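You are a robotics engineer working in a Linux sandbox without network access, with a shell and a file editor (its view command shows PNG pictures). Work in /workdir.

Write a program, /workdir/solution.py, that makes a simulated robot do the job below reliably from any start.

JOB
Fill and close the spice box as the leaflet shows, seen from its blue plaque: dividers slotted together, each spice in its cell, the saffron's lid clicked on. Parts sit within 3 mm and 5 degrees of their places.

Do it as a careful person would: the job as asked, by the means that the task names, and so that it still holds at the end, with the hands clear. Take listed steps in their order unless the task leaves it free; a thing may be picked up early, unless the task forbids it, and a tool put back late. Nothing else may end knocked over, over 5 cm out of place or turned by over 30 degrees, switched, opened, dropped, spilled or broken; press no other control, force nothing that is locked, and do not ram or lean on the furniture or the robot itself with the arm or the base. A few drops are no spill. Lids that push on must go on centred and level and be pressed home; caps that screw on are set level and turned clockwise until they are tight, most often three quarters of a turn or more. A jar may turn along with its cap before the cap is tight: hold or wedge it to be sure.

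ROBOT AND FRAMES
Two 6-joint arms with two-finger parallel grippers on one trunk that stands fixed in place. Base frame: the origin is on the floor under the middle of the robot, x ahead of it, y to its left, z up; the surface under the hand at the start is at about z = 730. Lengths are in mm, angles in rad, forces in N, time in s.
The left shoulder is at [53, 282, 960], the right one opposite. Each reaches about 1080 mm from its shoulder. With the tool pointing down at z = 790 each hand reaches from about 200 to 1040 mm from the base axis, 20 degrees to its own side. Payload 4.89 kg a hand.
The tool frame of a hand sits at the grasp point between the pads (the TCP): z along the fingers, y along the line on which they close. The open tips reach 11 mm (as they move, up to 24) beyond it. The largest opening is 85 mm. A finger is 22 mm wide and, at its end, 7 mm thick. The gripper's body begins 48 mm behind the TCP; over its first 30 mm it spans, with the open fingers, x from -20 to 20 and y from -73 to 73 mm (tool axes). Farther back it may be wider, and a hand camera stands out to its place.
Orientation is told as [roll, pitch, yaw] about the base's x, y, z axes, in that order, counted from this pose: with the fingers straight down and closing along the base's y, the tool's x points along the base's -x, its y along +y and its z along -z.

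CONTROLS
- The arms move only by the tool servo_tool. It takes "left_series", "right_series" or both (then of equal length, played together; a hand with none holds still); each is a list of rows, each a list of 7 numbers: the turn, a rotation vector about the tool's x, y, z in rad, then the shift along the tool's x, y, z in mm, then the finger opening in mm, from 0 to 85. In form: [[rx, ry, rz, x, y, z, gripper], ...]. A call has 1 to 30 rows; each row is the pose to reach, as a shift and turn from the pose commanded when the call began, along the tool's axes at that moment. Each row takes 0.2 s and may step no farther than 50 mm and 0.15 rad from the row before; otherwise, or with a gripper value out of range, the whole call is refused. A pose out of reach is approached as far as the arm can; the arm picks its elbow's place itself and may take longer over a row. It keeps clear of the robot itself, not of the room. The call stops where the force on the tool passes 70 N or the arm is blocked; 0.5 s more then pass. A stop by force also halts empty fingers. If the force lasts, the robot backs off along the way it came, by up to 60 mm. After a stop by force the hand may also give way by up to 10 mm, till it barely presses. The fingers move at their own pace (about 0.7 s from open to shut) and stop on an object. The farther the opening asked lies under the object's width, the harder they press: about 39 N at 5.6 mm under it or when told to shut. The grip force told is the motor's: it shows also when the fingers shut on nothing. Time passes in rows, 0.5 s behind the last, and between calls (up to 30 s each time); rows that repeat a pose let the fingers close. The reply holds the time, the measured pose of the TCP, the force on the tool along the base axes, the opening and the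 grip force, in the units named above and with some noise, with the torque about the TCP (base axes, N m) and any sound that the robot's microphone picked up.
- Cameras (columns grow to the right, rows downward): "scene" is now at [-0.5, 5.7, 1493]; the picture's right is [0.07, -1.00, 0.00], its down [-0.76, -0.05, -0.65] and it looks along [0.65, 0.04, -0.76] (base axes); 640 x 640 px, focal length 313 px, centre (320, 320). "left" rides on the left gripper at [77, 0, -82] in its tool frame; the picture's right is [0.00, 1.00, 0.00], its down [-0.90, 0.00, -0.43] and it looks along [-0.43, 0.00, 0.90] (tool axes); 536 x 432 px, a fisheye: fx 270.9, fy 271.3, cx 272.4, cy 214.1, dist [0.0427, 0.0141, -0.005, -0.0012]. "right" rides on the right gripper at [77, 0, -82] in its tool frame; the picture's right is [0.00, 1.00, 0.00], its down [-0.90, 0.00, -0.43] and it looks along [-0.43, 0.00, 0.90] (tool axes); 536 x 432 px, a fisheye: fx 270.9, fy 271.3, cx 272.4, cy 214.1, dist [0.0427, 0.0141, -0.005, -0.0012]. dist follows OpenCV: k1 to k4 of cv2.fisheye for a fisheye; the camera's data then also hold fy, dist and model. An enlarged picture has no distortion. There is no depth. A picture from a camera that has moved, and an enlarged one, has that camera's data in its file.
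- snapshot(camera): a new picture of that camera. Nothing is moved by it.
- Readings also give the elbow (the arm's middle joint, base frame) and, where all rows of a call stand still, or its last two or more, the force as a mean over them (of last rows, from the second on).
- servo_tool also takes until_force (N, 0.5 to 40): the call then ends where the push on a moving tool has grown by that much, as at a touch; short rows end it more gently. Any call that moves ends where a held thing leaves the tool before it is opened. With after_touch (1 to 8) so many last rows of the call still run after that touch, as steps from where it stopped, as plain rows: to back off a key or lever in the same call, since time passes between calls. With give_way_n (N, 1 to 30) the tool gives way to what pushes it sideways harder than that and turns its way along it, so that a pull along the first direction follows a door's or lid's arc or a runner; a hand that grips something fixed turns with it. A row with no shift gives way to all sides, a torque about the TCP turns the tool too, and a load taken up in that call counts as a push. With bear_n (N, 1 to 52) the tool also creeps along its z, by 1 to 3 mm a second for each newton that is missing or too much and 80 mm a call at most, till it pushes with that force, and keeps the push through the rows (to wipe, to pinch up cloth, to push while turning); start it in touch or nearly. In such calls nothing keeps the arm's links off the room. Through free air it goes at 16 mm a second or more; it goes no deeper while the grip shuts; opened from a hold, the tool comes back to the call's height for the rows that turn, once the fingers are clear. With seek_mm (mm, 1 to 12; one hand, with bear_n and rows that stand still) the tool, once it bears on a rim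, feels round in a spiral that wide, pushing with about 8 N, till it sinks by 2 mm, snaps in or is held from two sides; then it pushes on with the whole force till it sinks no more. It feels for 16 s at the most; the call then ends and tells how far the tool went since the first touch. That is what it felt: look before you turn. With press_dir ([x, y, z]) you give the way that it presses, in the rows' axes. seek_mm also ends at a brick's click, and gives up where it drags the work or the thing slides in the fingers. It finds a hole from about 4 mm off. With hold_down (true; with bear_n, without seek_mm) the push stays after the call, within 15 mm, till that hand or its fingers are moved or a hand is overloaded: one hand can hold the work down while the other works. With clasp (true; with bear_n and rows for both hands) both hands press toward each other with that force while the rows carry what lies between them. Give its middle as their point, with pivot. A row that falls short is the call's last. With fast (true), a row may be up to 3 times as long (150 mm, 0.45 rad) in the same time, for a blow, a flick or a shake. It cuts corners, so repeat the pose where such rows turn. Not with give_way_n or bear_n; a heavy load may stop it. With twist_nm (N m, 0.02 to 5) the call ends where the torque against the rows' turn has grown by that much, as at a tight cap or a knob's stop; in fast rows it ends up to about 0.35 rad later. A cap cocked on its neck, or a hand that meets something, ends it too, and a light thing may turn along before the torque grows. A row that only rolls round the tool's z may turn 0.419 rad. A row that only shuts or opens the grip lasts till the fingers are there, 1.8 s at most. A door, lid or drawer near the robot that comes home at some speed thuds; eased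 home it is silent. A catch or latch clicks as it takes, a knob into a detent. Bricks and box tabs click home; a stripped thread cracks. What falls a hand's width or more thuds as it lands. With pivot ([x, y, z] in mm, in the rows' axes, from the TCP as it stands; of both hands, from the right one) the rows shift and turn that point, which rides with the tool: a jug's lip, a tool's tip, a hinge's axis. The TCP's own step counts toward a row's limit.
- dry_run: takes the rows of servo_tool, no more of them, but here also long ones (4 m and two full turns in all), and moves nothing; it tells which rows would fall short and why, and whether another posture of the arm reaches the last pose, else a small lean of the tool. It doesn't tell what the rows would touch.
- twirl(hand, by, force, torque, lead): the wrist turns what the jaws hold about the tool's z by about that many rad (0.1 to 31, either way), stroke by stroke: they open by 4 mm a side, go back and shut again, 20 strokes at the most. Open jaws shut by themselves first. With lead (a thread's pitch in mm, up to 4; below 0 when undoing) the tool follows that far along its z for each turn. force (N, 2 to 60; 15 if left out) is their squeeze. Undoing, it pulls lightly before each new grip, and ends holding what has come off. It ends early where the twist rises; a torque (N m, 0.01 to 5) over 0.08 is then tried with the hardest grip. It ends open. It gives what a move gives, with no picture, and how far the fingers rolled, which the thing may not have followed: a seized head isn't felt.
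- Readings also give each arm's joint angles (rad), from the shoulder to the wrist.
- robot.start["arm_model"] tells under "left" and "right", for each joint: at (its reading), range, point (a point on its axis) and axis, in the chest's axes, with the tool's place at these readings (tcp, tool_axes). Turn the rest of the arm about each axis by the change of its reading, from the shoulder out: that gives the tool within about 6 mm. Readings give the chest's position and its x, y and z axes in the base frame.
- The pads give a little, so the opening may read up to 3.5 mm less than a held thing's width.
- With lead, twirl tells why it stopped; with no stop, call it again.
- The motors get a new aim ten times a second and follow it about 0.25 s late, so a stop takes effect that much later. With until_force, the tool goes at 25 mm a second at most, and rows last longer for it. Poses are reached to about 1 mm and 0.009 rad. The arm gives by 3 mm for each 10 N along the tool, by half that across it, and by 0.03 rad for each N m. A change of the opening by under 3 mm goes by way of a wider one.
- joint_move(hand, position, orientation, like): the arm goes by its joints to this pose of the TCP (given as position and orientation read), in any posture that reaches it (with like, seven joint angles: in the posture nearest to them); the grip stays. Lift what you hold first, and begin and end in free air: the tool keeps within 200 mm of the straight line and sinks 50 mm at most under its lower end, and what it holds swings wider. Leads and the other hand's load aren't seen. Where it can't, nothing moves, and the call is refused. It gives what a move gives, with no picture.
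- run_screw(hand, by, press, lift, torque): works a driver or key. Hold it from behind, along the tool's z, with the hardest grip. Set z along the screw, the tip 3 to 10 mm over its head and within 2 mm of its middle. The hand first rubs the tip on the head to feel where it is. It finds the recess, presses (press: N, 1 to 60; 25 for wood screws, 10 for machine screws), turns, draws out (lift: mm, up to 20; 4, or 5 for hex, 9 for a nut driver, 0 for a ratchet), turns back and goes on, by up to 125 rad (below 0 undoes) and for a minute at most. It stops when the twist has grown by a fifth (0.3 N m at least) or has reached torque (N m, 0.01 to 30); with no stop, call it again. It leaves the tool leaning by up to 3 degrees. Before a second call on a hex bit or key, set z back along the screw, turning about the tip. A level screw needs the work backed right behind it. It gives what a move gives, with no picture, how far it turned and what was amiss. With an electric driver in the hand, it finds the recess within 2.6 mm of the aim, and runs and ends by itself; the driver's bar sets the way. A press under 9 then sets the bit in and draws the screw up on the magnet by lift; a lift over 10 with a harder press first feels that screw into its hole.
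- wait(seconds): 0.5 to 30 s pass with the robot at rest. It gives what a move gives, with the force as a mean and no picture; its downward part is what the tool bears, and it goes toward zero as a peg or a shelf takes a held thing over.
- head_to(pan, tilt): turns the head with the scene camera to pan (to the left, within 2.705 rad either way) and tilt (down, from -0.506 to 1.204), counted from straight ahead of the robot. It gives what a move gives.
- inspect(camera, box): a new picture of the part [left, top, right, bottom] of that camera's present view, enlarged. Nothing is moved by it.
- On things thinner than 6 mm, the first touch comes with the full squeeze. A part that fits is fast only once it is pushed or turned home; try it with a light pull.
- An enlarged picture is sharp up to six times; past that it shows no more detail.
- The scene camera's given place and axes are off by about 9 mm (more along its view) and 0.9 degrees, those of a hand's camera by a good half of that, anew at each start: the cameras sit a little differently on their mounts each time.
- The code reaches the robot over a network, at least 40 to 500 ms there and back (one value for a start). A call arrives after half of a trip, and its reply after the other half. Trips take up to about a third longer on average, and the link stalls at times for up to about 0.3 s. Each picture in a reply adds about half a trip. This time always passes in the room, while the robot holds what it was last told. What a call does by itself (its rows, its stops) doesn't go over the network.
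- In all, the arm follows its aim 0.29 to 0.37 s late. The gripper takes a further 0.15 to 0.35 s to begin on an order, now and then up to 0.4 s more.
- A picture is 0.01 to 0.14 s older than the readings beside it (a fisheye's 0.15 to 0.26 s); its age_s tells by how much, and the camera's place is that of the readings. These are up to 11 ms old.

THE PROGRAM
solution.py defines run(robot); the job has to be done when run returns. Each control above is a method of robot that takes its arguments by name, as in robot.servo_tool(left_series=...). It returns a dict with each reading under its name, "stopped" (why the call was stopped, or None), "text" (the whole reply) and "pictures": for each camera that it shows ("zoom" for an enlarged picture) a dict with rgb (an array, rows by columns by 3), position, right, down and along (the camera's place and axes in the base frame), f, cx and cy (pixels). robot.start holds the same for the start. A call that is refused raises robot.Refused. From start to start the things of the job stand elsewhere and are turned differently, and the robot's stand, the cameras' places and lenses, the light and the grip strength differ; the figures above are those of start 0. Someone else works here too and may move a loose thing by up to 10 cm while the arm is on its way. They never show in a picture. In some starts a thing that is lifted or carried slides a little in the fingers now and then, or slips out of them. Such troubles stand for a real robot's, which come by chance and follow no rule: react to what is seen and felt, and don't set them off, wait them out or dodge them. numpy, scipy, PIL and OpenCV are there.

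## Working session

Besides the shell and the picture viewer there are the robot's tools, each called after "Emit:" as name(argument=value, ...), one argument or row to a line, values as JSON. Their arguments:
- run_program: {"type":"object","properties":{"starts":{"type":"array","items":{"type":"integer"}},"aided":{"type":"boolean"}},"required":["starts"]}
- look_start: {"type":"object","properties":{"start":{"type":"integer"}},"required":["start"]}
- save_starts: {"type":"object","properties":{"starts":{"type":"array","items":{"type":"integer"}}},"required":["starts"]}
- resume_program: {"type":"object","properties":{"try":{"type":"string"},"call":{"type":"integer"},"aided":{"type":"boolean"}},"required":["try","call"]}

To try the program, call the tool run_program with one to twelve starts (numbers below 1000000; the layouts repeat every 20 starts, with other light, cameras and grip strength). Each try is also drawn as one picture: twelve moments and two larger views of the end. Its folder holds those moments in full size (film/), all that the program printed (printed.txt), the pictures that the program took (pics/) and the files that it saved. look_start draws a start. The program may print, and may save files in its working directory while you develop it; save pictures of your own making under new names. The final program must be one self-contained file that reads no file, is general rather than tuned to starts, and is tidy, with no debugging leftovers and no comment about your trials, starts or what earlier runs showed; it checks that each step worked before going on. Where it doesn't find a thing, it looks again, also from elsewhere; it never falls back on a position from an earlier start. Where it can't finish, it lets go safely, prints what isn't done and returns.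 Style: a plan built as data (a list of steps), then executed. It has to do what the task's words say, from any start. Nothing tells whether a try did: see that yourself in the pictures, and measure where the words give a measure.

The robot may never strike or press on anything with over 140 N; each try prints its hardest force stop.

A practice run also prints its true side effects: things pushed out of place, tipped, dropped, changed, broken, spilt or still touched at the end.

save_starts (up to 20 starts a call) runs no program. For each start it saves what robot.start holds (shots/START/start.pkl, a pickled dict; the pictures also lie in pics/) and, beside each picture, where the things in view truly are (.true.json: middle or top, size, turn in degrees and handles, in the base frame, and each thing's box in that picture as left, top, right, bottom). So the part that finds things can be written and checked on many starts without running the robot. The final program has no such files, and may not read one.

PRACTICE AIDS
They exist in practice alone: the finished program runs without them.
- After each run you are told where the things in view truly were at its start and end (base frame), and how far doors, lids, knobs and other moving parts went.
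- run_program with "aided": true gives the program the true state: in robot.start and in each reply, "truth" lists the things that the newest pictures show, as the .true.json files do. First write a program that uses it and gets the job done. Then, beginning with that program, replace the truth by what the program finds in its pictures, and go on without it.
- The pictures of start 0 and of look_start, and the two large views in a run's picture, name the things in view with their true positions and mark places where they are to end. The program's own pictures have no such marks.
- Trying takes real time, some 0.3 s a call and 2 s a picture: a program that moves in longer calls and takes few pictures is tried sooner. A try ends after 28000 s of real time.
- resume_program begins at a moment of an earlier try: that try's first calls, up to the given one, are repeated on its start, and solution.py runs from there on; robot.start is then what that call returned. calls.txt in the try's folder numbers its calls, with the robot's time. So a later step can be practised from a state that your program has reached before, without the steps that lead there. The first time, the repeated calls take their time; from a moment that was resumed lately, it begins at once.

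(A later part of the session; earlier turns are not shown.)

```bash
cd /workdir && cat src/e_job.py
```

```text
# ---------------------------------------------------------------- knowing where things are

CLEAR = TABLE + 130.0
BACK = 700.0  # the leaflets stand beyond this x
PARKED = {"left": pose((470, 470, 1060), 0.0), "right": pose((470, -450, 1060), 0.0)}
SURVEY_HEIGHT, SURVEY_LIMIT = TABLE + 400.0, 790.0
SURVEY_SHIFTS = ((0, 0), (-50, 70), (-25, -70), (60, 30), (-90, -30))  # other standpoints for each try
SPICE_SPOTS = {
    "left": ((360, 130), (510, 180), (650, 130), (780, 170)),
    "right": ((350, -80), (500, -50), (650, -80), (780, -50), (770, -300), (600, -330), (430, -300))}
CALIBRATION_VIEWS = (  # the camera's shift ahead and its height over the box, the tool's yaw and pitch
    (0, 260, 0.0, 0.3), (0, 230, 1.45, 0.3), (0, 300, 0.7, 0.0), (-85, 250, 0.0, -0.2),
    (0, 190, -0.6, 0.2), (0, 230, -1.45, 0.3))
MOUNT_SPREAD = np.array([6, 6, 6, 0.012, 0.012, 0.012, 3])


class Job:
    """The two hands and all that is known about the parts."""

    def __init__(self, robot):
        self.left, self.right = Hand(robot, "left"), Hand(robot, "right")
        self.busy = self.right
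        self.attempt = 0
        self.box = self.rack = None  # x, y and yaw
        self.places = {}  # for each part, where the middle of its top last was: x, y, z and yaw
        self.barred = []  # grips that met something on the way down, as poses
        self.taken = None  # the name of the part in hand, and the pose in which it was gripped

    def use(self, hand):
        if hand is not self.busy:
            park(self.busy)
        self.busy = hand
        return hand

    def in_box(self, ahead, left, z):
        """A place in the box, as told from its plaque."""
        return at_height(self.box, z) + turn(self.box[2] * UP) @ [ahead, left, 0.0]

    def room_at(self, point, place, strangers):
        """How far a point is from whatever stands around the part at a place."""
        def from_block(middle, yaw, half):
            local = ((point - at_height(middle, 0.0)) @ turn(yaw * UP))[:2]
            return np.linalg.norm(np.maximum(np.abs(local) - half, 0.0))

        lid, discs = self.places["lid"], [self.places[name] for name in DISCS if name in self.places]
        gaps = [apart(point, other) - CUP_WIDE / 2 for other in discs + strangers if apart(other, place) > 30]
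        gaps += [from_block(lid, lid[3], LID_HALF), from_block(self.rack, self.rack[2], (65, DIVIDER_HALF))]
        if apart(place, self.box) > BOX_HALF:
            gaps.append(from_block(self.box, self.box[2], BOX_HALF))
        return min(gaps)


def needed(found, what):
    if found is None:
        raise Trouble(f"{what} is not to be seen")
    return found


def park(hand):
    hand.travel(PARKED[hand.side], TABLE + 250, grip=85.0)


def look_from(hand, place, height, yaw=0.0, pitch=0.1, around=None):
    hand.travel(hand.lookout(place, height, yaw, pitch), CLEAR, grip=None if hand.held_width else 85.0)
    return hand.look(around)


def scan(job, hand, spots):
    """Pictures from high over some spots."""
    views = []
    for spot in np.add(spots, SURVEY_SHIFTS[job.attempt % len(SURVEY_SHIFTS)]):
        spot[0] = min(spot[0], SURVEY_LIMIT)
        pitch = np.interp(spot[0], [400, SURVEY_LIMIT], [0.2, 0.0])
        views.append(look_from(job.use(hand), spot, SURVEY_HEIGHT, 0.0, pitch))
    return views


def find_box(job):
    views = scan(job, job.left, ((450, 120), (640, 120)))
    job.box = needed(find_square(views, (600, 90), (300, 250), glass=False), "the box")


def calibrate(job, side):
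    """Find how a camera sits on its hand, from several views of the box, and find the plaque."""
    hand = job.use(getattr(job, side))
    if job.attempt:
        job.box = needed(find_square(scan(job, hand, [job.box[:2]]), job.box, 250, glass=False), "the box")
    views = [look_from(hand, job.box + [ahead, 0, 0], BOX_WALL + height, yaw, pitch)
             for ahead, height, yaw, pitch in CALIBRATION_VIEWS]
    box = needed(find_square(views[:1], job.box, 120), "the box")

    def fit(start, gap, passes, weight):
        def outline(view, values):
            view.set_mount(values[3:])
            return square_outline(view, at_height(values, TABLE), turn(values[2] * UP), BOX_PROFILE, gap)

        return fit_outline(views, outline, start, passes, lambda values: weight * values[3:] / MOUNT_SPREAD)

    values, _ = fit([*box, *hand.mount], 0.0, ((15.0, off_wood, 0.08),) + WOOD_PASSES[:2], 1.0)
    values[:3] = needed(face_plaque(views, values[:3]), "the blue plaque")
    values, marks = fit(values, PLAQUE_HALF + 8, WOOD_PASSES[2:], 0.3)
    dbg('calibrate', hand.side, values, [round(support([m]), 2) for m in marks])
    if min(support([mark]) for mark in marks) < 0.55:
        raise Trouble("the views of the box do not agree")
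    hand.offset = hand.offset + (hand.mount[6] - values[9]) * UP
    job.box, hand.mount = values[:3], values[3:]


def find_rack_and_lid(job):
    views = scan(job, job.left, ((450, 300), (620, 300), (780, 300)))
    job.rack = needed(find_rack(views, (570, 340), (220, 200)), "the rack")
    x, y, yaw = needed(find_square(views, (820, 330), 250, glass=True), "the lid")
    job.places["lid"] = np.array([x, y, TABLE + LID_HIGH, yaw])
    dbg('survey', job.rack, job.places['lid'])


def note_discs(job, views, names, middle, half, lifts=(0.0,)):
    """Seek cups or the cap in a region, standing so much higher than the table, and note where they are."""
    circles = {}
    for name in names:
        disc = DISCS[name]
        for lift in lifts:
            kind = (TABLE + disc.high + lift, disc.radius)
            if kind not in circles:
                circles[kind] = round_places(views, middle, half, *kind)
            top = find_disc(views, circles[kind], disc)
            if top is not None:
                job.places[name] = np.append(top, 0.0)
                break
        else:
            job.places.pop(name, None)
        dbg('noted', name, job.places.get(name))


def find_spices(job, names=tuple(DISCS)):
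    """Look over the whole table; what is missed here is sought again when its turn comes."""
    hands = sorted((job.left, job.right), key=lambda hand: hand is not job.busy)
    views = [view for hand in hands for view in scan(job, hand, SPICE_SPOTS[hand.side])]
    note_discs(job, views, names, (640, -70), (450, 430))


def seek_disc(job, name):
    """Look for a cup or the cap around its last place, where it may also stand on something, then all over."""
    if name in job.places:
        last = job.places[name][:2]
        hand = job.left if last[1] > 0 else job.right
        middle = np.array([min(last[0], SURVEY_LIMIT - 50), last[1]])
        views = scan(job, hand, middle + [(-90, 0), (-20, 90), (50, 0), (-20, -90)])
        lifts = (0.0, BOX_FLOOR - TABLE, BOX_TOP - TABLE, CUP_HIGH, BOX_FLOOR - TABLE + CUP_HIGH - 8)
        note_discs(job, views, [name], last, 200, lifts)
    if name not in job.places:
        find_spices(job, [name])
    return needed(job.places.get(name), f"the {name}")


def sight_disc(view, guess, disc, reach):
    """A cup or the cap within reach of a guess, from one view; or None."""
    circles = round_places([view], guess, reach, guess[2], disc.radius)
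    top = find_disc([view], circles, disc)
    return at_height(top, guess[2]) if top is not None and apart(top, guess) < reach else None


def measure_disc(hand, guess, name):
    """Where exactly a cup or the cap is that should be close below the camera."""
    disc = DISCS[name]
    top = centre_disc(hand.look(cube(guess, [disc.radius + 8, disc.radius + 8, 0])), guess, disc, 7)
    if top is None or not has_shade(disc_shade([hand.look()], top), disc):
        raise Trouble(f"the {name} is not where it should be")
    return top


def sight_box(job, hand, view):
    """Measure the box anew, from higher up if it is not where it was; tells whether it still is there."""
    box = fit_box(view, job.box)
    stayed = box is not None and apart(box, job.box) < 6
    if not stayed:
        views = scan(job, hand, job.box[:2] + [(-90, 0), (0, 0)])
        rough = needed(find_square(views, job.box, 130), "the box")
        box = needed(fit_box(views[1], needed(face_plaque(views, rough), "the blue plaque")), "the box")
        for place in job.places.values():
            if apart(place, job.box) < BOX_HALF:
                shift = turn((box[2] - job.box[2]) * UP) @ (place[:3] - at_height(job.box, 0.0))
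                place[:] = [*(at_height(box, 0.0) + shift), place[3] + box[2] - job.box[2]]
    job.box = box
    return stayed


def look_at_box(job, hand):
    """A picture from over the middle of the box, which is measured anew."""
    for _ in range(3):
        view = look_from(hand, job.box, BOX_WALL + 250, 0.0, 0.15)
        if sight_box(job, hand, view):
            return view
    raise Trouble("the box does not stay in one place")


# ---------------------------------------------------------------- moving the parts

# How a part goes into its place.  depth: how far it goes in; slack: how far short it may seem to stop,
# having slid in the fingers; force and torque: what tells that it has caught; wiggle and swing: the remedy.
Fit = namedtuple("Fit", "depth slack force torque wiggle swing")
DIVIDER_FIT = Fit(DIVIDER_HIGH, 11.0, 1.0, 0.065, 0.7, 0.006)
CUP_FIT = Fit(CUP_HIGH, 12.0, 3.0, np.inf, 1.5, 0.0)
CAP_FIT = Fit(CAP_HIGH - CAP_OVER, 6.8, 3.0, np.inf, 1.0, 0.0)
LID_FIT = Fit(BOX_TOP - BOX_WALL, 1.8, 2.0, np.inf, 1.0, 0.006)
PUT_BACK = Fit(30.0, 8.0, 2.0, np.inf, 0.8, 0.0)
SLIP_LAG = 70.0  # how far the hand travels on before the loss of a part shows


def met_something(job, grip):
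    job.barred.append(grip)
    return Trouble("the hand met something on its way down")


def take(job, name, goal, width, part, axes):
    """Lower the open fingers over a part and grip it; gives how it is held."""
    hand = job.busy
    hand.settle(pose(at_height(goal, hand.aim[2]), *goal[3:]))
    if hand.touch(pose(at_height(hand.aim, goal[2]), *hand.aim[3:]), 4, 4) and hand.at[2] > goal[2] + 2.5:
        raise met_something(job, goal)
    return hold(job, hand, name, width, part, axes)


def hold(job, hand, name, width, part, axes):
    """Shut the fingers on a part; gives its place and axes in the tool's frame."""
    hand.grasp(width)
    job.busy, job.taken = hand, (name, hand.aim)
    tool = tool_axes(*hand.at[3:])
    dbg('held', name, (part - hand.at[:3]) @ tool)
    return (part - hand.at[:3]) @ tool * [1, 0, 1], tool.T @ axes


def tool_for(held, place, yaw):
    """The tool's pose that brings a held part level to a place and a yaw."""
    tool = turn(yaw * UP) @ held[1].T
    goal = pose_of(place - tool @ held[0], tool)
    goal[3] = yaw + wrap(goal[3] - yaw)
    return goal


def hover(job, goal, z):
    """Measure the box from over its middle, with a part in hand; gives its goal, which follows the box."""
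    hand = job.busy
    for _ in range(3):
        carry(hand, pose(at_height(job.box, z), *goal()[3:]))
        if sight_box(job, hand, hand.look()):
            return goal()
    raise Trouble("the box does not stay in one place")


def carry(hand, goal):
    """Move sideways and turn only at the nearer end of the way, clear of what stands at the back."""
    hand.rise(goal[2])
    near, far = sorted((hand.aim, goal), key=lambda end: end[0])
    if far[0] > max(BACK, near[0] + 30):
        hand.move(pose((near[0], far[1], hand.aim[2]), *far[3:]), 25, rest=0)
    hand.move(goal, 25)


def work_in(hand, goal, fit):
    """Lower a held part into its place, and wiggle it where it catches."""
    start = shifted(goal, z=fit.depth + 10)
    hand.travel(start, hand.aim[2], 15)
    hand.settle(start)
    base = hand.aim

    def down(z, force, step):
        return hand.aim[2] > goal[2] + z and hand.touch(pose(at_height(base, goal[2] + z), *base[3:]), force, step)

    def hangs():
        """Whether one end of the part rests on something."""
        return abs(hand.torque[1]) > fit.torque

    caught = np.inf
    for attempt in range(7):
        if hand.at[2] < caught - 2 and not (attempt and hangs()):
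            down(fit.depth - 4, fit.force, 1) or hangs() or down(6, 4, 2) or down(-6, 4, 1)
        caught = hand.at[2]
        dbg('depth', hand.at[2] - goal[2], 'off', hand.at - goal)
        if caught < goal[2] + fit.slack:
            return
        level = pose(at_height(base, hand.aim[2]), *base[3:])
        radius = fit.wiggle * (1 + 0.4 * attempt)
        hand.play([level + [*(radius * heading(k * np.pi / 3))[:2], 0, fit.swing * np.sin(k * 0.7), 0, 0]
                   for k in range(12)] + [level] * 2, bear_n=fit.force)
    raise Trouble("it does not go in")


def leave(job, top, yaw=0.0):
    """Let go of the part in hand, which stands at this place now."""
    job.busy.release()
    job.places[job.taken[0]] = np.array([*top, yaw])
    job.taken = None


def withdraw(hand):
    """Open a hand that is not parked, draw it back along its fingers and park it."""
    if apart(hand.at, PARKED[hand.side]) > 20:
        hand.release()
        hand.move(drawn_back(hand.aim, 70), 10, rest=0)
        park(hand)


def let_go(job):
    """After trouble: put back what is still held, open the fingers and lift them clear."""
    hand, taken, job.taken = job.busy, job.taken, None
    withdraw(job.left if hand is job.right else job.right)
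    if taken and hand.held_width:
        origin = taken[1]
        try:
            carry(hand, shifted(origin, z=70))
            work_in(hand, origin, PUT_BACK)
            hand.touch(pose(at_height(hand.aim, TABLE), *hand.aim[3:]), 2, 2)
        except Trouble as trouble:
            print(f"  putting it back: {trouble}")
    if taken and apart(hand.at, taken[1]) > 5:
        way = hand.at - taken[1]
        share = max(1 - SLIP_LAG / apart(hand.at, taken[1]), 0.0)
        job.places[taken[0]][[0, 1, 3]] += share * way[[0, 1, 3]]
    hand.release()
    hand.move(drawn_back(hand.aim, 30), 10, rest=0)
    hand.rise(CLEAR + 20)


# ---------------------------------------------------------------- the dividers

DIVIDERS = ("far dark divider", "near dark divider", "left pale divider", "right pale divider")  # as in the rack
STANDPOINTS = ((-70, -130, 0.0), (10, -65, 0.2), (-100, 0, 0.0), (10, 65, 0.2), (-70, 130, 0.0))  # along, across, pitch
SURE = 0.58  # a rating that leaves no doubt about a find
MEETING = pose((500.0, 0.0, TABLE + 190), 0.35, 0.0, np.pi / 4)  # the right hand's, as it takes a divider over


def in_rack(job, slot):
    """The x, y, z and yaw of a divider's top in its slot of the rack."""
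    top = at_height(job.rack, RACK_TOP) + (slot - 1.5) * RACK_PITCH * heading(job.rack[2])
    return np.array([*top, wrap(job.rack[2] + np.pi / 2, np.pi)])


def follow_rack(job, slot, top):
    """Correct the rack's place by a divider that has been measured in it."""
    job.rack[2] += wrap(top[3] - in_rack(job, slot)[3], np.pi)
    job.rack[:2] += (top - in_rack(job, slot))[:2]


def in_grooves(job, slot):
    """The x, y, z and yaw of its top in the box: the dark ones run along the plaque's side, the pale ones across."""
< truncated lines 347-435 >
...* unit(start - end)), 10, rest=0)
    hand.rise(CLEAR)


def hand_over(job, name, held, along):
    """The left hand holds a divider by its edges, so far from its middle; the right takes it by its top."""
    left, right = job.left, job.right
    axes = tool_axes(*MEETING[3:]) @ TOOL_DOWN
    ways = [(way, pose_of(MEETING, axes * [way, way, 1] @ held[1].T)) for way in (1, -1)]
    way, goal = max(ways, key=lambda pair: -tool_axes(*pair[1][3:])[2, 2])
    goal[3] = wrap(goal[3] + np.pi / 2) - np.pi / 2
    left.rise(MEETING[2])
    left.move(goal, 25)
    left.settle(goal)
    tool = tool_axes(*left.at[3:])
    top = left.at[:3] + tool @ held[0] + DIVIDER_HIGH / 2 * axes[:, 2]
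    offset = along - np.copysign(max(66, abs(along)), along)
    grip = pose(top + offset * tool[:, 0] + 4 * axes[:, 2], *MEETING[3:])
    dbg('hand over', goal, top, grip)
    slide_onto(job, right, grip, 26.0)
    held = hold(job, right, name, DIVIDER_THICK, top, axes)
    job.places[name][:] = [*top, MEETING[3]]
    withdraw(left)
    return held


def stand_up(job, held):
    """Stand a divider across a corner of the box, from where it can be taken by its middle."""
    hand, toward = job.busy, job.right.bearing(job.box) + np.pi
    corner = toward + wrap(job.box[2] + np.pi / 4 - toward, np.pi / 2)
    top, yaw = at_height(job.box, BOX_TOP + DIVIDER_HIGH) + 60 * heading(corner), wrap(corner + np.pi / 2, np.pi)
    goal = tool_for(held, top, yaw)
    hand.move(pose(hand.aim, hand.aim[3], *goal[4:]), 25)
    carry(hand, shifted(goal, z=60))
    hand.move(shifted(goal, z=15), 15)
    hand.settle(shifted(goal, z=15))
    hand.touch(shifted(hand.aim, z=-55), 1.5, 1)
    leave(job, top, yaw)
    hand.rise(CLEAR)


def pick_fallen(job, slot):
    """Take up a divider from wherever it is, upright and by its middle.

    Gives how it is held, or None if it is in its grooves already.
    """
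    name = DIVIDERS[slot]
    for again in range(5):
        hand = job.use(job.left)
        look_at_box(job, hand)
        divider, blocks = seek_divider(job, slot)
        top = divider.middle + DIVIDER_HIGH / 2 * divider.axes[:, 2]
        ends = top + np.outer([-DIVIDER_HALF, DIVIDER_HALF], divider.axes[:, 0])
        if divider.axes[2, 2] > 0.98 and clearance(ends, [standing(in_grooves(job, slot))]).max() < 1.6:
            return None
        grips = [(merit - 8 * sum(apart(other, grip.place) < 8 for other in job.barred), grip)
                 for merit, grip in possible_grips(divider, blocks)]
        if not grips:
            nudge(job, divider, blocks, again + job.attempt - 1)
            continue
        grip = max(grips, key=lambda pair: pair[0])[1]
        goal = pose_of(grip.place, grip.axes)
        dbg('regrip', name, divider.middle, divider.axes[:, 2], goal, grip.opening, grip.flat, grip.along, grip.direct)
        slide_onto(job, hand, goal, grip.opening)
        job.barred.append(goal)
        if grip.flat:
            held = hold(job, hand, name, DIVIDER_HIGH, divider.middle, divider.axes)
        else:
            held = hold(job, hand, name, DIVIDER_THICK, top, grip.axes @ TOOL_DOWN)
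        hand.move(drawn_back(hand.aim, 30), 8, rest=0)
        hand.rise(hand.aim[2] + 60, 15)
        if grip.direct:
            return held
        stand_up(job, hand_over(job, name, held, grip.along) if grip.flat else held)
    raise Trouble("it cannot be taken by its middle")


def fit_divider(job, slot):
    rack_lost = job.attempt == 1 and DIVIDERS[0] not in job.places
    if rack_lost:
        find_rack_and_lid(job)
    held = pick_from_rack(job, slot) if job.attempt == 0 or rack_lost else pick_fallen(job, slot)
    if held is not None:
        yaw = in_grooves(job, slot)[3] - job.box[2]
        goal = hover(job, lambda: tool_for(held, in_grooves(job, slot)[:3], job.box[2] + yaw), TABLE + 105)
        work_in(job.left, goal, DIVIDER_FIT)
        leave(job, in_grooves(job, slot)[:3], job.box[2] + yaw)
    height = job.left.feel(in_grooves(job, slot)[:3], 7)
    dbg('CHECK divider', height - BOX_TOP)
    if abs(height - BOX_TOP) > 2.5:
        raise Trouble(f"its top is {height - BOX_TOP:.0f} mm over the box's")


# ---------------------------------------------------------------- the cups and the lids

def between_cells(job, hand):
    """The yaws that put a hand's fingers in the corners of a cell."""
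    yaws = wrap(job.box[2] + np.pi / 4 + np.arange(4) * np.pi / 2)
    return [yaw for yaw in yaws if abs(yaw - hand.bearing(job.box)) < 1.7]


def choose_grip(job, name, target, strangers):
    """The hand for a cup or the cap, its yaw there and over the box, and the lean that it needs to reach."""
    place, options = job.places[name][:3], []
    spread = 45 if place[2] > BOX_TOP else 62
    barred = [grip[3] for grip in job.barred if apart(grip, place) < 100]
    for yaw in np.arange(-1.6, 1.61, 0.1):
        fingers = place + np.outer([-spread, -30, 30, spread], heading(yaw + np.pi / 2))
        merit = min([job.room_at(finger, place, strangers) for finger in fingers] + [24]) - 3 * abs(yaw)
        if barred:
            camera_outward = np.sin(yaw) * (job.box[1] - place[1]) > 0
            merit += 15 * camera_outward + sum(50 * min(abs(yaw - other), 1.0) for other in barred)
        for hand in (job.left, job.right):
            for lean in np.arange(0.0, -0.51, -0.1):
                ends = [end for end in between_cells(job, hand) if all(
                    hand.slack(pose(at_height(spot, CLEAR), end, lean)) > 15 for spot in (target, job.box))]
                if ends and hand.slack(pose(at_height(place, CLEAR), yaw, lean)) > 15:
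                    end = min(ends, key=lambda end: abs(end - yaw))
                    options.append((merit + 60 * lean + 3 * (hand is job.busy), hand, yaw, end, lean))
                    break
    if not options:
        raise Trouble(f"the {name} is out of reach")
    return max(options, key=lambda option: option[0])[1:]


def grip_disc(job, name, yaw, lean):
    """Grip a cup or the cap where it has just been measured; gives how it is held."""
    disc, top = DISCS[name], job.places[name][:3]
    grip = pose(top - disc.depth * UP - fingertip(disc.wide) * tool_axes(yaw, lean)[:, 2], yaw, lean)
    if not job.busy.approach(shifted(grip, z=disc.depth + 8), disc.wide + 12):
        raise met_something(job, grip)
    return take(job, name, grip, disc.wide, top, turn(yaw * UP))


def pick_disc(job, name, target):
    """Find, grip and lift a cup or the cap; gives how it is held, and its yaw for the box."""
    disc = DISCS[name]

    def come_to(goal):
        job.use(hand).rise(min(goal[2], CLEAR))
        if not hand.approach(goal, 85.0):
            raise met_something(job, pose(guess, yaw))

    for again in range(3):
        guess = (seek_disc(job, name) if again or name not in job.places else job.places[name])[:3]
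        hand, yaw, _, lean = choose_grip(job, name, target, [])
        come_to(hand.lookout(guess - 60 * heading(yaw), TABLE + 290, yaw, lean))
        view = hand.look()
        top = sight_disc(view, guess, disc, 9)
        if top is not None:
            break
    else:
        raise Trouble(f"the {name} is not to be seen")
    around = round_places([view], top, 100, TABLE + CUP_HIGH, CUP_RIM)
    hand, yaw, end, lean = choose_grip(job, name, target, [place for score, place, _ in around if score > 0.5])
    dbg('pick', name, top, hand.side, yaw, end, lean)
    come_to(pose(at_height(top, max(top[2], TABLE + CUP_HIGH) + 54), yaw, lean))
    job.places[name][:3] = measure_disc(hand, top, name)
    held = grip_disc(job, name, yaw, lean)
    hand.rise(max(CLEAR - CUP_HIGH + disc.high, hand.aim[2] + 45), 15)
    return held, end - job.box[2]


def cell_top(job, name):
    """Where the middle of a cup's top, or of the cap's, belongs."""
    ahead, left = CELLS.get(name, CELLS["saffron"])
    return job.in_box(ahead * CELL, left * CELL, BOX_FLOOR + CUP_HIGH + CAP_OVER * (name == "cap"))


def set_down(job, goal, top):
    """Shift a part that stands in its cell, still held, exactly to its goal, and let go of it."""
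    hand = job.busy
    hand.settle(pose(at_height(goal, hand.at[2] + 1.5), *goal[3:]))
    hand.touch(shifted(hand.aim, z=-4), 2, 1)
    leave(job, top)
    hand.rise(CLEAR - 40)


def fit_cup(job, name):
    held, yaw = pick_disc(job, name, cell_top(job, name))
    hand = job.busy
    goal = hover(job, lambda: tool_for(held, cell_top(job, name), wrap(job.box[2] + yaw)), CLEAR)
    work_in(hand, goal, CUP_FIT)
    set_down(job, goal, cell_top(job, name))
    hand.move(pose(at_height(goal, CLEAR), *goal[3:]), grip=85.0)
    job.places[name][:3] = measure_disc(hand, cell_top(job, name), name)
    dbg('CHECK cup', job.places[name][:3] - cell_top(job, name))


def fit_cap(job):
    held, yaw = pick_disc(job, "cap", cell_top(job, "cap"))
    hand = job.busy
    goal = hover(job, lambda: tool_for(held, cell_top(job, "cap"), wrap(job.box[2] + yaw)), CLEAR - 20)
    hand.move(hand.lookout(job.box - 15 * heading(goal[3]), CLEAR + 80, *goal[3:5]), 25)
    top = measure_disc(hand, cell_top(job, "saffron"), "saffron") + CAP_OVER * UP
    job.left.sounds, job.right.sounds = [], []
    work_in(hand, tool_for(held, top, goal[3]), CAP_FIT)
    hand.touch(shifted(hand.aim, z=-10), 15, 1)
    leave(job, top)
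    hand.rise(CLEAR - 40)
    if hand.slack(pose(at_height(top, CLEAR), goal[3])) < 15:
        hand = job.use(job.left)
    hand.travel(pose(at_height(top, CLEAR - 20), wrap(goal[3], np.pi)), CLEAR - 20, grip=85.0)
    top = job.places["cap"][:3] = measure_disc(hand, top, "cap")
    height = hand.feel(top, 20)
    clicked = any("snap" in sound for sound in job.left.sounds + job.right.sounds)
    dbg('CHECK cap', height - top[2], clicked, top - cell_top(job, 'cap'))
    if abs(height - top[2]) > (4.0 if clicked else 1.8):
        raise Trouble("it has not clicked on")


def centre_cups(job):
    """See that each cup stands in the middle of its cell, and shift those that do not."""
    for allowed in (1.8, 2.0, 2.3, 2.7):
        hand, astray = job.use(job.left), []
        view = look_at_box(job, hand)
        for name in ["cap" if name == "saffron" else name for name in CELLS]:
            goal, disc = cell_top(job, name), DISCS[name]
            top = centre_disc(hand.look(cube(goal, [35, 35, 0])), goal, disc, 7)
            dbg('CHECK cell', name, None if top is None else top - goal, top is not None and has_shade(disc_shade([view], top), disc))
            if top is None or apart(top, goal) > allowed:
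                astray.append((name, top))
        if not astray:
            return
        for name, top in astray:
            if top is None and name != "cap":
                fit_cup(job, name)
                break
            job.places[name][:3] = needed(top, "the cap")
            yaw = min(between_cells(job, hand), key=abs)
            hand.travel(pose(at_height(top, CLEAR - 25), yaw), CLEAR - 25)
            held = grip_disc(job, name, yaw, 0.0)
            set_down(job, tool_for(held, cell_top(job, name), yaw), cell_top(job, name))
    raise Trouble("not all cups stand in the middle of their cells")


def sight_lid(job, hand):
    """The middle of the lid's top and its yaw."""
    last = job.places["lid"]
    views = [look_from(hand, last[:3] - [back, 0, 0], last[2] + height, 0.0, pitch)
             for back, height, pitch in ((70, 290, 0.0), (30, 220, 0.1))]
    seen = fit_lid(views, last[:3], turn(last[3] * UP))
    if seen is None:
        x, y, yaw = needed(find_square(views, last, 130, glass=True), "the lid")
        job.places["lid"] = np.array([x, y, TABLE + LID_HIGH, yaw])
        seen = needed(fit_lid(views, job.places["lid"][:3], turn(yaw * UP)), "the lid")
    return np.array([*seen[0], wrap(np.arctan2(seen[1][1, 0], seen[1][0, 0]), np.pi / 2)])


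def close_box(job):
    hand = job.use(job.left)
    if apart(job.places["lid"], job.box) > LID_HALF:
        look_at_box(job, hand)
    top = job.places["lid"] = sight_lid(job, hand)
    grip = pose(top[:3] + (KNOB_HIGH - LID_HIGH + 4) * UP, top[3])
    hand.travel(shifted(grip, z=30), max(CLEAR, grip[2] + 30), grip=48.0)
    held = take(job, "lid", grip, KNOB_WIDE, top[:3], turn(top[3] * UP))
    high = max(hand.aim[2] + 20, TABLE + 138)
    hand.rise(high, 15)
    closed, yaw = at_height(job.box, BOX_WALL + LID_HIGH), wrap(job.box[2], np.pi / 2)
    carry(hand, pose(at_height(closed, high), yaw))
    tool = tool_axes(*hand.at[3:])
    place, axes = needed(fit_lid([hand.look()], hand.at[:3] + tool @ held[0], tool @ held[1]), "the lid in hand")
    held = (place - hand.at[:3]) @ tool, tool.T @ axes
    work_in(hand, tool_for(held, closed, yaw), LID_FIT)
    leave(job, closed, yaw)
    knob = closed + (KNOB_HIGH - LID_HIGH) * UP
    height = hand.feel(knob, 8)
    seen = job.places["lid"] = sight_lid(job, hand)
    dbg('CHECK lid', height - knob[2], seen - [*closed, yaw])
    if abs(height - knob[2]) > 2.0:
        raise Trouble("it does not sit down on the box")


# ---------------------------------------------------------------- the plan

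CELLS = {  # in the leaflet's order; each cell is told from the plaque as (ahead, left)
    "sumac": (1, -1), "rose": (1, 0), "nigella": (1, 1),
    "salt": (0, -1), "saffron": (0, 0), "cardamom": (0, 1),
    "cumin": (-1, -1), "chilli": (-1, 0), "turmeric": (-1, 1)}

ATTEMPTS = 7
Step = namedtuple("Step", "name action arguments", defaults=[()])
PLAN = [
    Step("find the box", find_box),
    Step("align the right camera", calibrate, ["right"]),
    Step("align the left camera", calibrate, ["left"]),
    Step("find the rack and the lid", find_rack_and_lid),
    *(Step(f"fit the {name}", fit_divider, [slot]) for slot, name in enumerate(DIVIDERS)),
    Step("find the spices", find_spices),
    *(Step(f"put the {name} in its cell", fit_cup, [name]) for name in CELLS),
    Step("click the saffron's lid on", fit_cap),
    Step("centre the cups", centre_cups),
    Step("close the box", close_box),
]


def carry_out(job, step, refused):
    """Try a step until it has worked; tells whether it has."""
    job.barred = []
    for job.attempt in range(ATTEMPTS):
        dbg('STEP', step.name, job.attempt)
        try:
            step.action(job, *step.arguments)
            return True
        except (Trouble, refused) as trouble:
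            print(f"{step.name}: {trouble}")
            dbg('TROUBLE', trouble)
        try:
            let_go(job)
        except (Trouble, refused) as trouble:
            print(f"  letting go: {trouble}")
    return False


def run(robot):
    job = Job(robot)
    steps = list(PLAN)
    while steps and carry_out(job, steps[0], robot.Refused):
        steps.pop(0)
    try:
        park(job.busy)
    except (Trouble, robot.Refused) as trouble:
        print(f"parking: {trouble}")
    print("Not done: " + "; ".join(step.name for step in steps) if steps else "The box is filled and closed.")
```

```bash
cd /workdir && sed -n 340,440p src/e_job.py; cat src/c_loose.py
```

```text
    """Correct the rack's place by a divider that has been measured in it."""
    job.rack[2] += wrap(top[3] - in_rack(job, slot)[3], np.pi)
    job.rack[:2] += (top - in_rack(job, slot))[:2]


def in_grooves(job, slot):
    """The x, y, z and yaw of its top in the box: the dark ones run along the plaque's side, the pale ones across."""
    ahead, left, yaw = ((GROOVE, 0, np.pi / 2), (-GROOVE, 0, np.pi / 2), (0, GROOVE, 0), (0, -GROOVE, 0))[slot]
    return np.array([*job.in_box(ahead, left, BOX_TOP), wrap(job.box[2] + yaw, np.pi)])


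def pick_from_rack(job, slot):
    """Measure, grip and lift a divider that stands in the rack; gives how it is held."""
    hand, top = job.use(job.left), in_rack(job, slot)
    for height in (TABLE + 150, TABLE + 130):
        hand.travel(pose(at_height(top, height), top[3]), CLEAR, grip=40.0)
        view = hand.look(top[:3] + np.outer([-125, 125], heading(top[3])))
        top = needed(find_divider(view, top, slot > 1), f"the {DIVIDERS[slot]}")
    follow_rack(job, slot, top)
    job.places[DIVIDERS[slot]], grip = top, pose(top[:3] + UP, top[3])
    hand.move(shifted(grip, z=33), grip=18.0)
    held = take(job, DIVIDERS[slot], grip, DIVIDER_THICK, top[:3], turn(top[3] * UP))
    hand.rise(TABLE + 105, 15)
    return held


def search_around(job, slot, spot, reach, hint=None):
    """Look at a spot (x, y, z, yaw) from all sides; gives a rating, the divider and what else is around."""
    hand, views = job.use(job.left), []
    middle, yaw = at_height(spot, TABLE + 25), wrap(spot[3], np.pi)
    ring = middle + np.array([(reach + 70) * heading(k * np.pi / 6) for k in range(12)])
    for along, across, pitch in STANDPOINTS:
        eye = middle + turn(yaw * UP) @ (along, across, 0)
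        eye[0] = min(eye[0], max(middle[0] + 70, BACK))
        views.append(look_from(hand, eye, TABLE + 220 + 15 * (job.attempt % 3), yaw, pitch, ring))
    lid, others = job.places["lid"], [standing(in_grooves(job, other)) for other in range(slot)]
    for other in range(len(DIVIDERS) - 1, slot, -1):
        expected = standing(in_rack(job, other))
        rating, seen = Search(views, [GROUND], other > 1).follow(expected)
        dbg('   neighbour', other, rating, seen.middle - expected.middle, seen.axes[:, 2])
        others.append(seen if rating > 0.3 else expected)
        if other == len(DIVIDERS) - 1 and rating > 0.5 and apart(seen.middle, expected.middle) > 4:
            follow_rack(job, other, spot_of(seen))
    blocks = [GROUND, *box_blocks(job.box), *rack_blocks(job.rack), *others,
              Block(at_height(lid, TABLE), turn(lid[3] * UP), np.array([LID_HALF, LID_HALF, LID_HIGH]))]
    search = Search(views, blocks, slot > 1)
    rating, divider = search.find(middle, reach, hint)
    dbg('search', spot, rating, divider and divider.middle)
    if divider is not None:
        divider = search.slots_up(divider)
        divider = divider._replace(axes=divider.axes * ([1, -1, -1] if slot > 1 else 1))
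    return rating, divider, blocks


def spot_of(divider):
    return np.array([*divider.middle, np.arctan2(divider.axes[1, 0], divider.axes[0, 0])])


def seek_divider(job, slot):
    """Find a divider wherever it is and however it lies; gives it and what else is around."""
    rack, box = in_rack(job, slot), in_grooves(job, slot)
    last, finds = job.places.get(DIVIDERS[slot], rack), []
    for spot in (last, rack, box, (rack + box) / 2, 1.4 * rack - 0.4 * box, 1.4 * box - 0.4 * rack):
        rating, divider, blocks = search_around(job, slot, spot, 100)
        if rating > 0.35 and (rating < SURE or apart(divider.middle, spot) > 25):
            rating, divider, blocks = search_around(job, slot, spot_of(divider), 50, divider)
        finds.append((rating, divider, blocks))
        if rating > SURE:
            break
    rating, divider, blocks = max(finds, key=lambda find: find[0])
    job.places[DIVIDERS[slot]] = spot_of(needed(divider if rating > 0.45 else None, f"the {DIVIDERS[slot]}"))
    return divider, blocks


def slide_onto(job, hand, goal, opening):
    """Bring the open fingers along their own direction to a grip."""
    hand.travel(drawn_back(goal, 110), CLEAR, grip=opening)
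    if not hand.approach(drawn_back(goal, 35)):
        raise met_something(job, goal)
    hand.settle(drawn_back(goal, 35))
    if hand.touch(drawn_back(hand.aim, -36), 2, 2):
        if (goal - hand.at)[:3] @ tool_axes(*goal[3:])[:, 2] > 3:
            raise met_something(job, goal)
        hand.play([drawn_back(hand.aim, 1.2)] * 2)


def nudge(job, divider, blocks, skip):
    """Push a divider that cannot be gripped to where it can."""
    hand, pushes = job.busy, sorted(possible_pushes(divider, blocks), key=lambda push: -push[0])
    if not pushes:
        raise Trouble("there is no room to grip it")
    _, axes, start, end = pushes[skip % len(pushes)]
    dbg('push', start, end)
    slide_onto(job, hand, pose_of(start + UP, axes), 0.0)
    hand.touch(shifted(hand.aim, *end - start), 3, 2)
    hand.move(shifted(hand.aim, *3 * unit(start - end)), 10, rest=0)
    hand.rise(CLEAR)


def hand_over(job, name, held, along):
    """The left hand holds a divider by its edges, so far from its middle; the right takes it by its top."""

# ---------------------------------------------------------------- finding a fallen divider

# A cuboid.  A divider's axes are: along it, through it, and toward the edge that has the slots.
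Block = namedtuple("Block", "middle axes half")
DIVIDER_SIZE = np.array([DIVIDER_HALF, DIVIDER_THICK / 2, DIVIDER_HIGH / 2])


def lattice(*steps):
    return np.stack(np.meshgrid(*steps, indexing="ij"), -1).reshape(-1, len(steps)).astype(float)


def clearance(points, blocks):
    """How far each point is from the nearest block; below zero inside of one."""
    gaps = []
    for block in blocks:
        beyond = np.abs((points - block.middle) @ block.axes) - block.half
        gaps.append(np.linalg.norm(np.maximum(beyond, 0.0), axis=-1) + np.minimum(beyond.max(-1), 0.0))
    return np.min(gaps, 0)


def in_sight(eye, points, blocks):
    """Which points no block hides from an eye."""
    free = np.ones(points.shape[:-1], bool)
    for block in blocks:
        start, way = (eye - block.middle) @ block.axes, (points - eye) @ block.axes + 1e-9
        middle, half = -start / way, (block.half - 0.5) / np.abs(way)
        free &= (middle - half).max(-1) > np.minimum((middle + half).min(-1), 0.99)
    return free


def divider_model():
    """Points on a divider's outer edges, on those of its slots and on its faces.

    Each comes with a tangent and with the normals of the two faces that meet there.
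    """
    x, y, z = np.eye(3)
    length, thick, high = np.diag(DIVIDER_SIZE)
    outer, slots, faces = [], [], []
    for a, b in lattice((1, -1), (1, -1)):
        outer += [(step * x + a * thick + b * high, x, a * y, b * z) for step in np.linspace(-84, 84, 12)]
        outer += [(a * length + b * thick + step * z, z, a * x, b * y) for step in np.linspace(-11, 11, 6)]
        outer += [(a * length + step * y + b * high, y, a * x, b * z) for step in (-0.6, 0.6)]
        faces += [(a * step * x + b * high, x, b * z, b * z) for step in (12, 50, 75)]
        faces += [(a * step * x + b * thick + up * z, x, b * y, b * y) for step, up in lattice((12, 50, 75), (-9, 9))]
        for wall in (2.7, -2.7):
            slots += [((a * GROOVE + wall) * x + b * thick + step * z, z, b * y, b * y) for step in (3, 7, 11)]
            slots += [((a * GROOVE + wall) * x + b * y + high, y, z, z)]
    return (np.moveaxis(part, 1, 0) for part in (outer, slots, faces))


OUTER_EDGES, SLOT_EDGES, FACE_SPOTS = divider_model()
DIVIDER_CORE = lattice((-80, -60, -42, -15, 15, 42, 60, 80), [0], np.linspace(-13, 13, 7))


class Search:
    """Enlarged views of one spot, in which to seek a divider of one kind among the known blocks."""

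    def __init__(self, views, blocks, is_pale):
        self.views, self.blocks, self.maps = views, list(blocks), []
        for view in views:
            colour = cv2.GaussianBlur((view.rgb / view.white).astype(np.float32), (0, 0), 0.9)
            down, right = np.gradient(np.sqrt(colour), axis=(0, 1))
            xx, yy, xy = ((a * b).sum(-1) for a, b in ((right, right), (down, down), (right, down)))
            energy = 0.5 * (xx + yy + cv2.dilate(xx + yy, np.ones((3, 3)))) + 3e-5
            red, yellow, light = np.moveaxis(shade(colour), -1, 0)
            wood = (yellow > 0.16) & (yellow > red - 0.02) if is_pale else (yellow < 0.27) & (light < -0.6)
            pixels = np.moveaxis(np.indices(wood.shape)[::-1], 0, -1)
            seen = view.sees(view.at + 200 * view.rays(pixels))
            self.maps.append(np.stack([(yy - xx) / energy, -2 * xy / energy, wood, seen], -1).astype(np.float32))

    def evidence(self, points, along, faces=None, blocks=()):
        """For each view and point: whether it is in sight, how well an edge shows and whether it is of wood."""
        found = []
        for view, maps in zip(self.views, self.maps):
            pixel = view.project(points)
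            u, v = np.moveaxis(unit(view.project(points + along) - pixel), -1, 0)
            column, row = np.moveaxis(np.clip(np.rint(pixel), 0, np.array(maps.shape[1::-1]) - 1).astype(int), -1, 0)
            cosine, sine, wood, seen = np.moveaxis(maps[row, column], -1, 0)
            if faces is not None:
                seen = seen * ((unit(view.at - points) * faces).sum(-1).max(0) > 0.05) * in_sight(view.at, points, blocks)
            found.append([seen, seen * np.maximum(cosine * (u * u - v * v) + sine * 2 * u * v, 0) ** 2, seen * wood])
        return np.moveaxis(found, 1, 0)

    def shares(self, middles, axes, model, blocks):
        points, along, *faces = np.einsum("nij,kpj->knpi", axes, model)
        seen, edge, wood = self.evidence(points + middles[:, None], along, np.array(faces), blocks).sum((1, 3))
        return np.array([edge, wood]) / (seen + 0.25 * model.shape[1])

    def rate(self, middles, axes, blocks=()):
        """How well each of some poses fits the views; blocks: what may hide a part of the divider."""
        edges = self.shares(middles, axes, OUTER_EDGES, blocks)[0]
        slots = [self.shares(middles, axes * way, SLOT_EDGES, blocks)[0] for way in (1, [1, -1, -1])]
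        marks, wood = self.shares(middles, axes, FACE_SPOTS, blocks)
        core = np.einsum("nij,pj->npi", axes, DIVIDER_CORE) + middles[:, None]
        overlap = np.maximum(1.0 - clearance(core, self.near(middles[0])), 0.0).mean(1)
        return (edges + 0.4 * np.abs(slots[0] - slots[1]) - 0.3 * marks) * ramp(wood, 0.2, 0.7) - overlap

    def near(self, place):
        return [block for block in self.blocks if clearance(place, [block]) < 120]

    def polish(self, block, spread):
        """The best of many poses around a divider's; spread: in shifts and turns along its axes."""
        blocks = [other for other in self.near(block.middle) if other.half.max() > 80]
        random = np.random.default_rng(0)
        for scale in (1.0, 0.7, 0.4, 0.2):
            steps = np.insert(random.normal(size=(70, 6)), 0, 0.0, 0) * scale * spread
            middles, axes = block.middle + steps[:, :3] @ block.axes.T, block.axes @ turn(steps[:, 3:])
            ratings = self.rate(middles, axes, blocks)
            block = Block(middles[ratings.argmax()], axes[ratings.argmax()], DIVIDER_SIZE)
        return ratings.max(), block

    def slots_up(self, block):
        """A divider's pose with its third axis toward the slots."""
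        both = np.array([block.axes, block.axes * [1, -1, -1]])
        ratings = self.shares(np.array([block.middle] * 2), both, SLOT_EDGES, self.near(block.middle))[0]
        dbg('   slots', ratings)
        return block._replace(axes=both[ratings.argmax()])

    def lines(self, place, reach):
        """The clearest long edges near a place that lie on no known block, as middles and tangents."""
        ends = []
        walls = [block._replace(half=block.half + 1.5) for block in self.blocks if block.half[2] > 20 > block.half[0]]
        for (one, rays), (other, crossing) in combinations([(view, segment_rays(view, walls)) for view in self.views], 2):
            planes, crossing = (unit(np.cross(part[:, 0], part[:, 1])) for part in (rays, crossing))
            i, j = np.nonzero(np.abs(planes @ crossing.T) < 0.97)
            depth = (crossing[j] @ (other.at - one.at))[:, None] / np.einsum("nek,nk->ne", rays[i], crossing[j])
            ends.append(one.at + depth[..., None] * rays[i])
        ends = np.concatenate(ends)
        middles, along = ends.mean(1), unit(ends[:, 1] - ends[:, 0])
        likely = ((np.abs(ends[..., 2] - TABLE - 45) < 45).all(1) & (np.abs(along[:, 2]) < 0.55)
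                  & (np.linalg.norm(middles - place, axis=1) < reach + 50) & (clearance(middles, self.blocks) > 1.5))
        along = along[likely]
        points = middles[likely, None] + np.arange(-160, 161, 5)[:, None] * along[:, None]
        seen, edge, _ = self.evidence(points, along[:, None])
        profile = np.sort(edge, 0)[1:].sum(0) / np.maximum(seen.sum(0) - 1, 2)
        windows = uniform_filter1d(profile, 35, axis=1, mode="constant") * (np.linalg.norm(points - place, axis=-1) < reach)
        middles, lines = points[np.arange(len(points)), windows.argmax(1)], []
        for k in np.argsort(-windows.max(1))[:800]:
            tips = middles[k] + np.outer((-80, 80), along[k])
            if all(np.linalg.norm(np.cross(tips - middle, tangent), axis=1).max() > 2.0 for middle, tangent in lines):
                lines.append((middles[k], along[k]))
            if len(lines) == 50:
                break
        return lines

    def divider_along(self, point, along):
        """The best of the poses that have one long edge on a line, with its rating."""
        aside = unit(np.cross(UP, along))
        rolls = turn(np.radians(np.arange(0, 360, 5))[:, None] * along)
        axes = np.tile(rolls @ np.stack([along, aside, np.cross(along, aside)], 1), (2, 1, 1))
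        middles = point + np.einsum("nij,nj->ni", axes, np.repeat([(0, 1, 1), (0, -1, 1)], len(rolls), 0) * DIVIDER_SIZE)
        best = self.rate(middles, axes).argmax()
        return self.slide(Block(middles[best], axes[best], DIVIDER_SIZE))

    def slide(self, block):
        """The best of a divider's poses when shifted along its length, with its rating."""
        middles = block.middle + np.arange(-30, 30, 1.0)[:, None] * block.axes[:, 0]
        ratings = self.rate(middles, np.tile(block.axes, (len(middles), 1, 1)))
        return ratings.max(), block._replace(middle=middles[ratings.argmax()])

    def follow(self, block):
        """A divider that has stayed nearly upright and near its place, with its rating."""
        spread = (2, 1.5, 0.3, 0.1, 0.003, 0.01)
        stayed = self.polish(block, spread)
        slid = self.polish(self.slide(stayed[1])[1], spread)
        return slid if slid[0] > stayed[0] + 0.03 else stayed

    def find(self, place, reach, hint=None):
        """The likeliest divider within reach of a place, however it lies, and its rating."""
        guesses = sorted((self.divider_along(*line) for line in self.lines(place, reach)), key=lambda pair: -pair[0])
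        best = -1.0, None
        for guess in [guess for _, guess in guesses[:8]] + [hint] * (hint is not None):
            rating, block = self.polish(guess, (1.5, 1.0, 1.0, 0.08, 0.01, 0.01))
            block, share = fit_loose(self.views, block)
            dbg('   fallen', rating, share, block.middle, block.axes[:, 2])
            best = max(best, ((rating + share) / 2, block), key=lambda pair: pair[0])
        return best


def segment_rays(view, walls):
    """The rays to both ends of each long straight edge in an enlarged view, but for those on some walls."""
    detector = cv2.createLineSegmentDetector(quant=1.0)
    found = [detector.detect(np.clip(260 * np.sqrt(view.rgb[..., k] / view.white[k]), 0, 255).astype(np.uint8))[0]
             for k in (0, 2)]
    ends = np.concatenate([np.zeros((0, 1, 4))] + [part for part in found if part is not None]).reshape(-1, 2, 2)
    rays = view.rays(ends[np.linalg.norm(ends[:, 0] - ends[:, 1], axis=1) > 30])
    on_table = view.at + rays * (TABLE - view.at[2]) / np.minimum(rays[..., 2:], -0.1)
    return rays[in_sight(view.at, np.linspace(on_table[:, 0], on_table[:, 1], 5), walls).sum(0) > 1]


def fit_loose(views, guess, reach=1.2):
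    """A divider in any pose near a guess, and the share of its outline that shows."""
    def placed(change):
        return Block(guess.middle + change[:3], turn(change[3:]) @ guess.axes, DIVIDER_SIZE)

    def outline(view, change):
        middle, axes, _ = placed(change)
        points, along, *faces = OUTER_EDGES @ axes.T
        sight = unit(view.at - middle - points)
        facing = (sight * faces).sum(-1) > 0
        return middle + points, along, np.cross(along, sight) * (facing[0] ^ facing[1])[:, None]

    passes = ((reach, any_change, 0.02), DIVIDER_PASSES[1])
    change, marks = fit_outline(views, outline, np.zeros(6), passes, lambda change: change * [0.1, 0.1, 0.1, 3, 3, 3])
    return placed(change), support(marks)


def box_blocks(box):
    axes, foot = turn(box[2] * UP), at_height(box, TABLE)
    blocks = [Block(foot, axes, np.array([BOX_HALF, BOX_HALF, BOX_FLOOR - TABLE]))]
    for side, (outer, top) in product(range(4), ((BOX_HALF, BOX_WALL), (LIP_HALF, BOX_TOP))):
        turned = turn(side * np.pi / 2 * UP) @ axes
        blocks.append(Block(foot + turned[:, 0] * (outer + BOX_INSIDE) / 2, turned,
                            np.array([(outer - BOX_INSIDE) / 2, outer, top - TABLE])))
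    return blocks


def rack_blocks(rack):
    """The two combs of the rack: their backs and their teeth."""
    axes, foot = turn(rack[2] * UP), at_height(rack, TABLE)
    teeth = lattice(np.arange(-1.5, 2) * RACK_PITCH, (-6.1, 6.1)).sum(1)
    return [Block(foot + axes @ (across, along, 0), axes, np.array(half))
            for along in (-60, 60) for across, half in [(0, (54, 10, 5))] + [(k, (2.5, 10, 15)) for k in teeth]]


GROUND = Block(np.array([0, 0, TABLE - 100]), np.eye(3), np.array([2000, 2000, 100]))


def standing(top):
    """An upright divider, from the x, y, z and yaw of its top."""
    return Block(top[:3] - DIVIDER_HIGH / 2 * UP, turn(top[3] * UP), DIVIDER_SIZE)


# ---------------------------------------------------------------- planning to take up a fallen divider

# flat: the fingers take it by its two long edges; along: how far from its middle; direct: fit to go into the box
Grip = namedtuple("Grip", "place axes opening flat along direct")
DIVIDER_SECTION = lattice([0], (-1, 0, 1), np.linspace(-1, 1, 13)) * DIVIDER_SIZE


def gripper_shape(opening):
    """Points all over the fingers and the front of the gripper, in the tool's frame."""
    across, side, share, back = lattice(np.linspace(-1, 1, 5), (-1, 1), (0, 0.5, 1),
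                                        (0, 4, 8, 11, 17, 22, 28, 34, 41, 45, 56, 72, 100)).T
    thick = np.interp(back, (8, 11, 17, 41, 45, 72), (7.3, 11, 13.3, 14, 28, 44))
    return np.stack([across * np.interp(back, (41, 45, 72, 100), (11, 15, 20, 38)),
                     side * (opening / 2 + share * thick), fingertip(opening) - back], 1)


def facing_ahead(along, fingers):
    """The tool's axes for fingers that point one way and close across a line."""
    along = along * -np.sign(along[0] + 1e-6)
    return np.stack([along, np.cross(fingers, along), fingers], 1)


def possible_grips(divider, blocks):
    """The grips that have room, each with its merit.  The divider's third axis points to its proper top."""
    length, through, top = divider.axes.T
    blocks = [block for block in blocks if clearance(divider.middle, [block]) < 160]
    upright = unit(UP - length * length[2])
    ways = [(False, share, -unit(top + share * (upright - top))) for share in (0.0, 0.5, 1.0) if top[2] > 0.5]
    for flat, share, fingers in ways + [(True, 0.0, -through * np.sign(through[2]))]:
        if fingers[2] > -0.64:
            continue
        axes = facing_ahead(length, fingers)
        _, aside, ahead = (DIVIDER_SECTION @ divider.axes.T @ axes).T
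        for depth, gaps, along in product((10, 6.5, 4) if flat else (23, 16, 11), lattice((5, 2), (5, 2)),
                                          lattice((0, 10, 28, 46, 62, 74, 83, 88, 93), (-1, 1)).prod(1)[1:]):
            tip = ahead.min() + depth
            low, high = aside[ahead < tip + 2].min() - gaps[0], aside[ahead < tip + 2].max() + gaps[1]
            place = divider.middle + axes @ (along, (low + high) / 2, tip - fingertip(high - low))
            points = place + gripper_shape(high - low) @ axes.T
            room = min(clearance(points, blocks[1:]).min(initial=9), points[:, 2].min() - TABLE + 2)
            if room > 1.0 and (flat or abs(along) < 12 or depth < 20):
                direct = not flat and abs(along) < 12 and depth > 12
                merit = (2 * min(room, 4) + 0.4 * gaps.sum() + 0.3 * depth - 0.04 * abs(along) + 12 * direct - 8 * flat
                         + 12 * fingers[2] ** 2 - 4 * share)
                yield merit, Grip(place, axes, high - low, flat, along, direct)


def possible_pushes(divider, blocks):
    """How the shut fingers can push a divider to where it is easier to grip: merit, tool's axes, start and end."""
    blocks = [block for block in blocks if clearance(divider.middle, [block]) < 200]
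    length = unit(divider.axes[:, 0] * [1, 1, 0])
    axes, across = facing_ahead(length, -UP), np.cross(UP, length)
    body = (DIVIDER_SECTION + lattice(np.linspace(-1, 1, 25), [0], [0])[:, None] * DIVIDER_SIZE) @ divider.axes.T
    shape = gripper_shape(0.0) @ axes.T + fingertip(0.0) * UP
    for sign, (way, beside, half, front) in product((1, -1), ((across, length, 9, 7), (length, across, 5, 11))):
        local = body.reshape(-1, 3) @ np.stack([sign * way, beside, UP], 1)
        firsts = []
        for z, aside in lattice(np.arange(TABLE + 1.5, TABLE + 70, 2) - divider.middle[2], np.arange(-12, 13, 3)):
            met = local[(np.abs(local[:, 1] - aside) < half) & (np.abs(local[:, 2] - z - 11) < 9), 0]
            if (met < local[:, 0].min() + 6).sum() >= 3:
                firsts.append(divider.middle + z * UP + aside * beside + (met.min() - front) * sign * way)
        for distance in (15, 20, 30, 45, 65):
            moved = divider._replace(middle=divider.middle + distance * sign * way)
            if not firsts or clearance(moved.middle + DIVIDER_CORE @ moved.axes.T, blocks).min() < 0:
                break
            paths = np.array(firsts)[:, None] + np.linspace(front - 16, distance, 6)[:, None] * sign * way
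            rooms = np.array([min(clearance(path[:, None] + shape, blocks[1:]).min(), 4.0) for path in paths])
            best = (rooms - 0.01 * np.linalg.norm(paths[:, 0] - at_height(divider.middle, TABLE - 200), axis=1)).argmax()
            if rooms[best] > 1.0:
                helps = max((merit for merit, _ in possible_grips(moved, blocks)), default=0.0)
                yield helps + 3 * rooms[best] - 0.1 * distance, axes, *(paths[best, [0, -1]] + fingertip(0.0) * UP)
```

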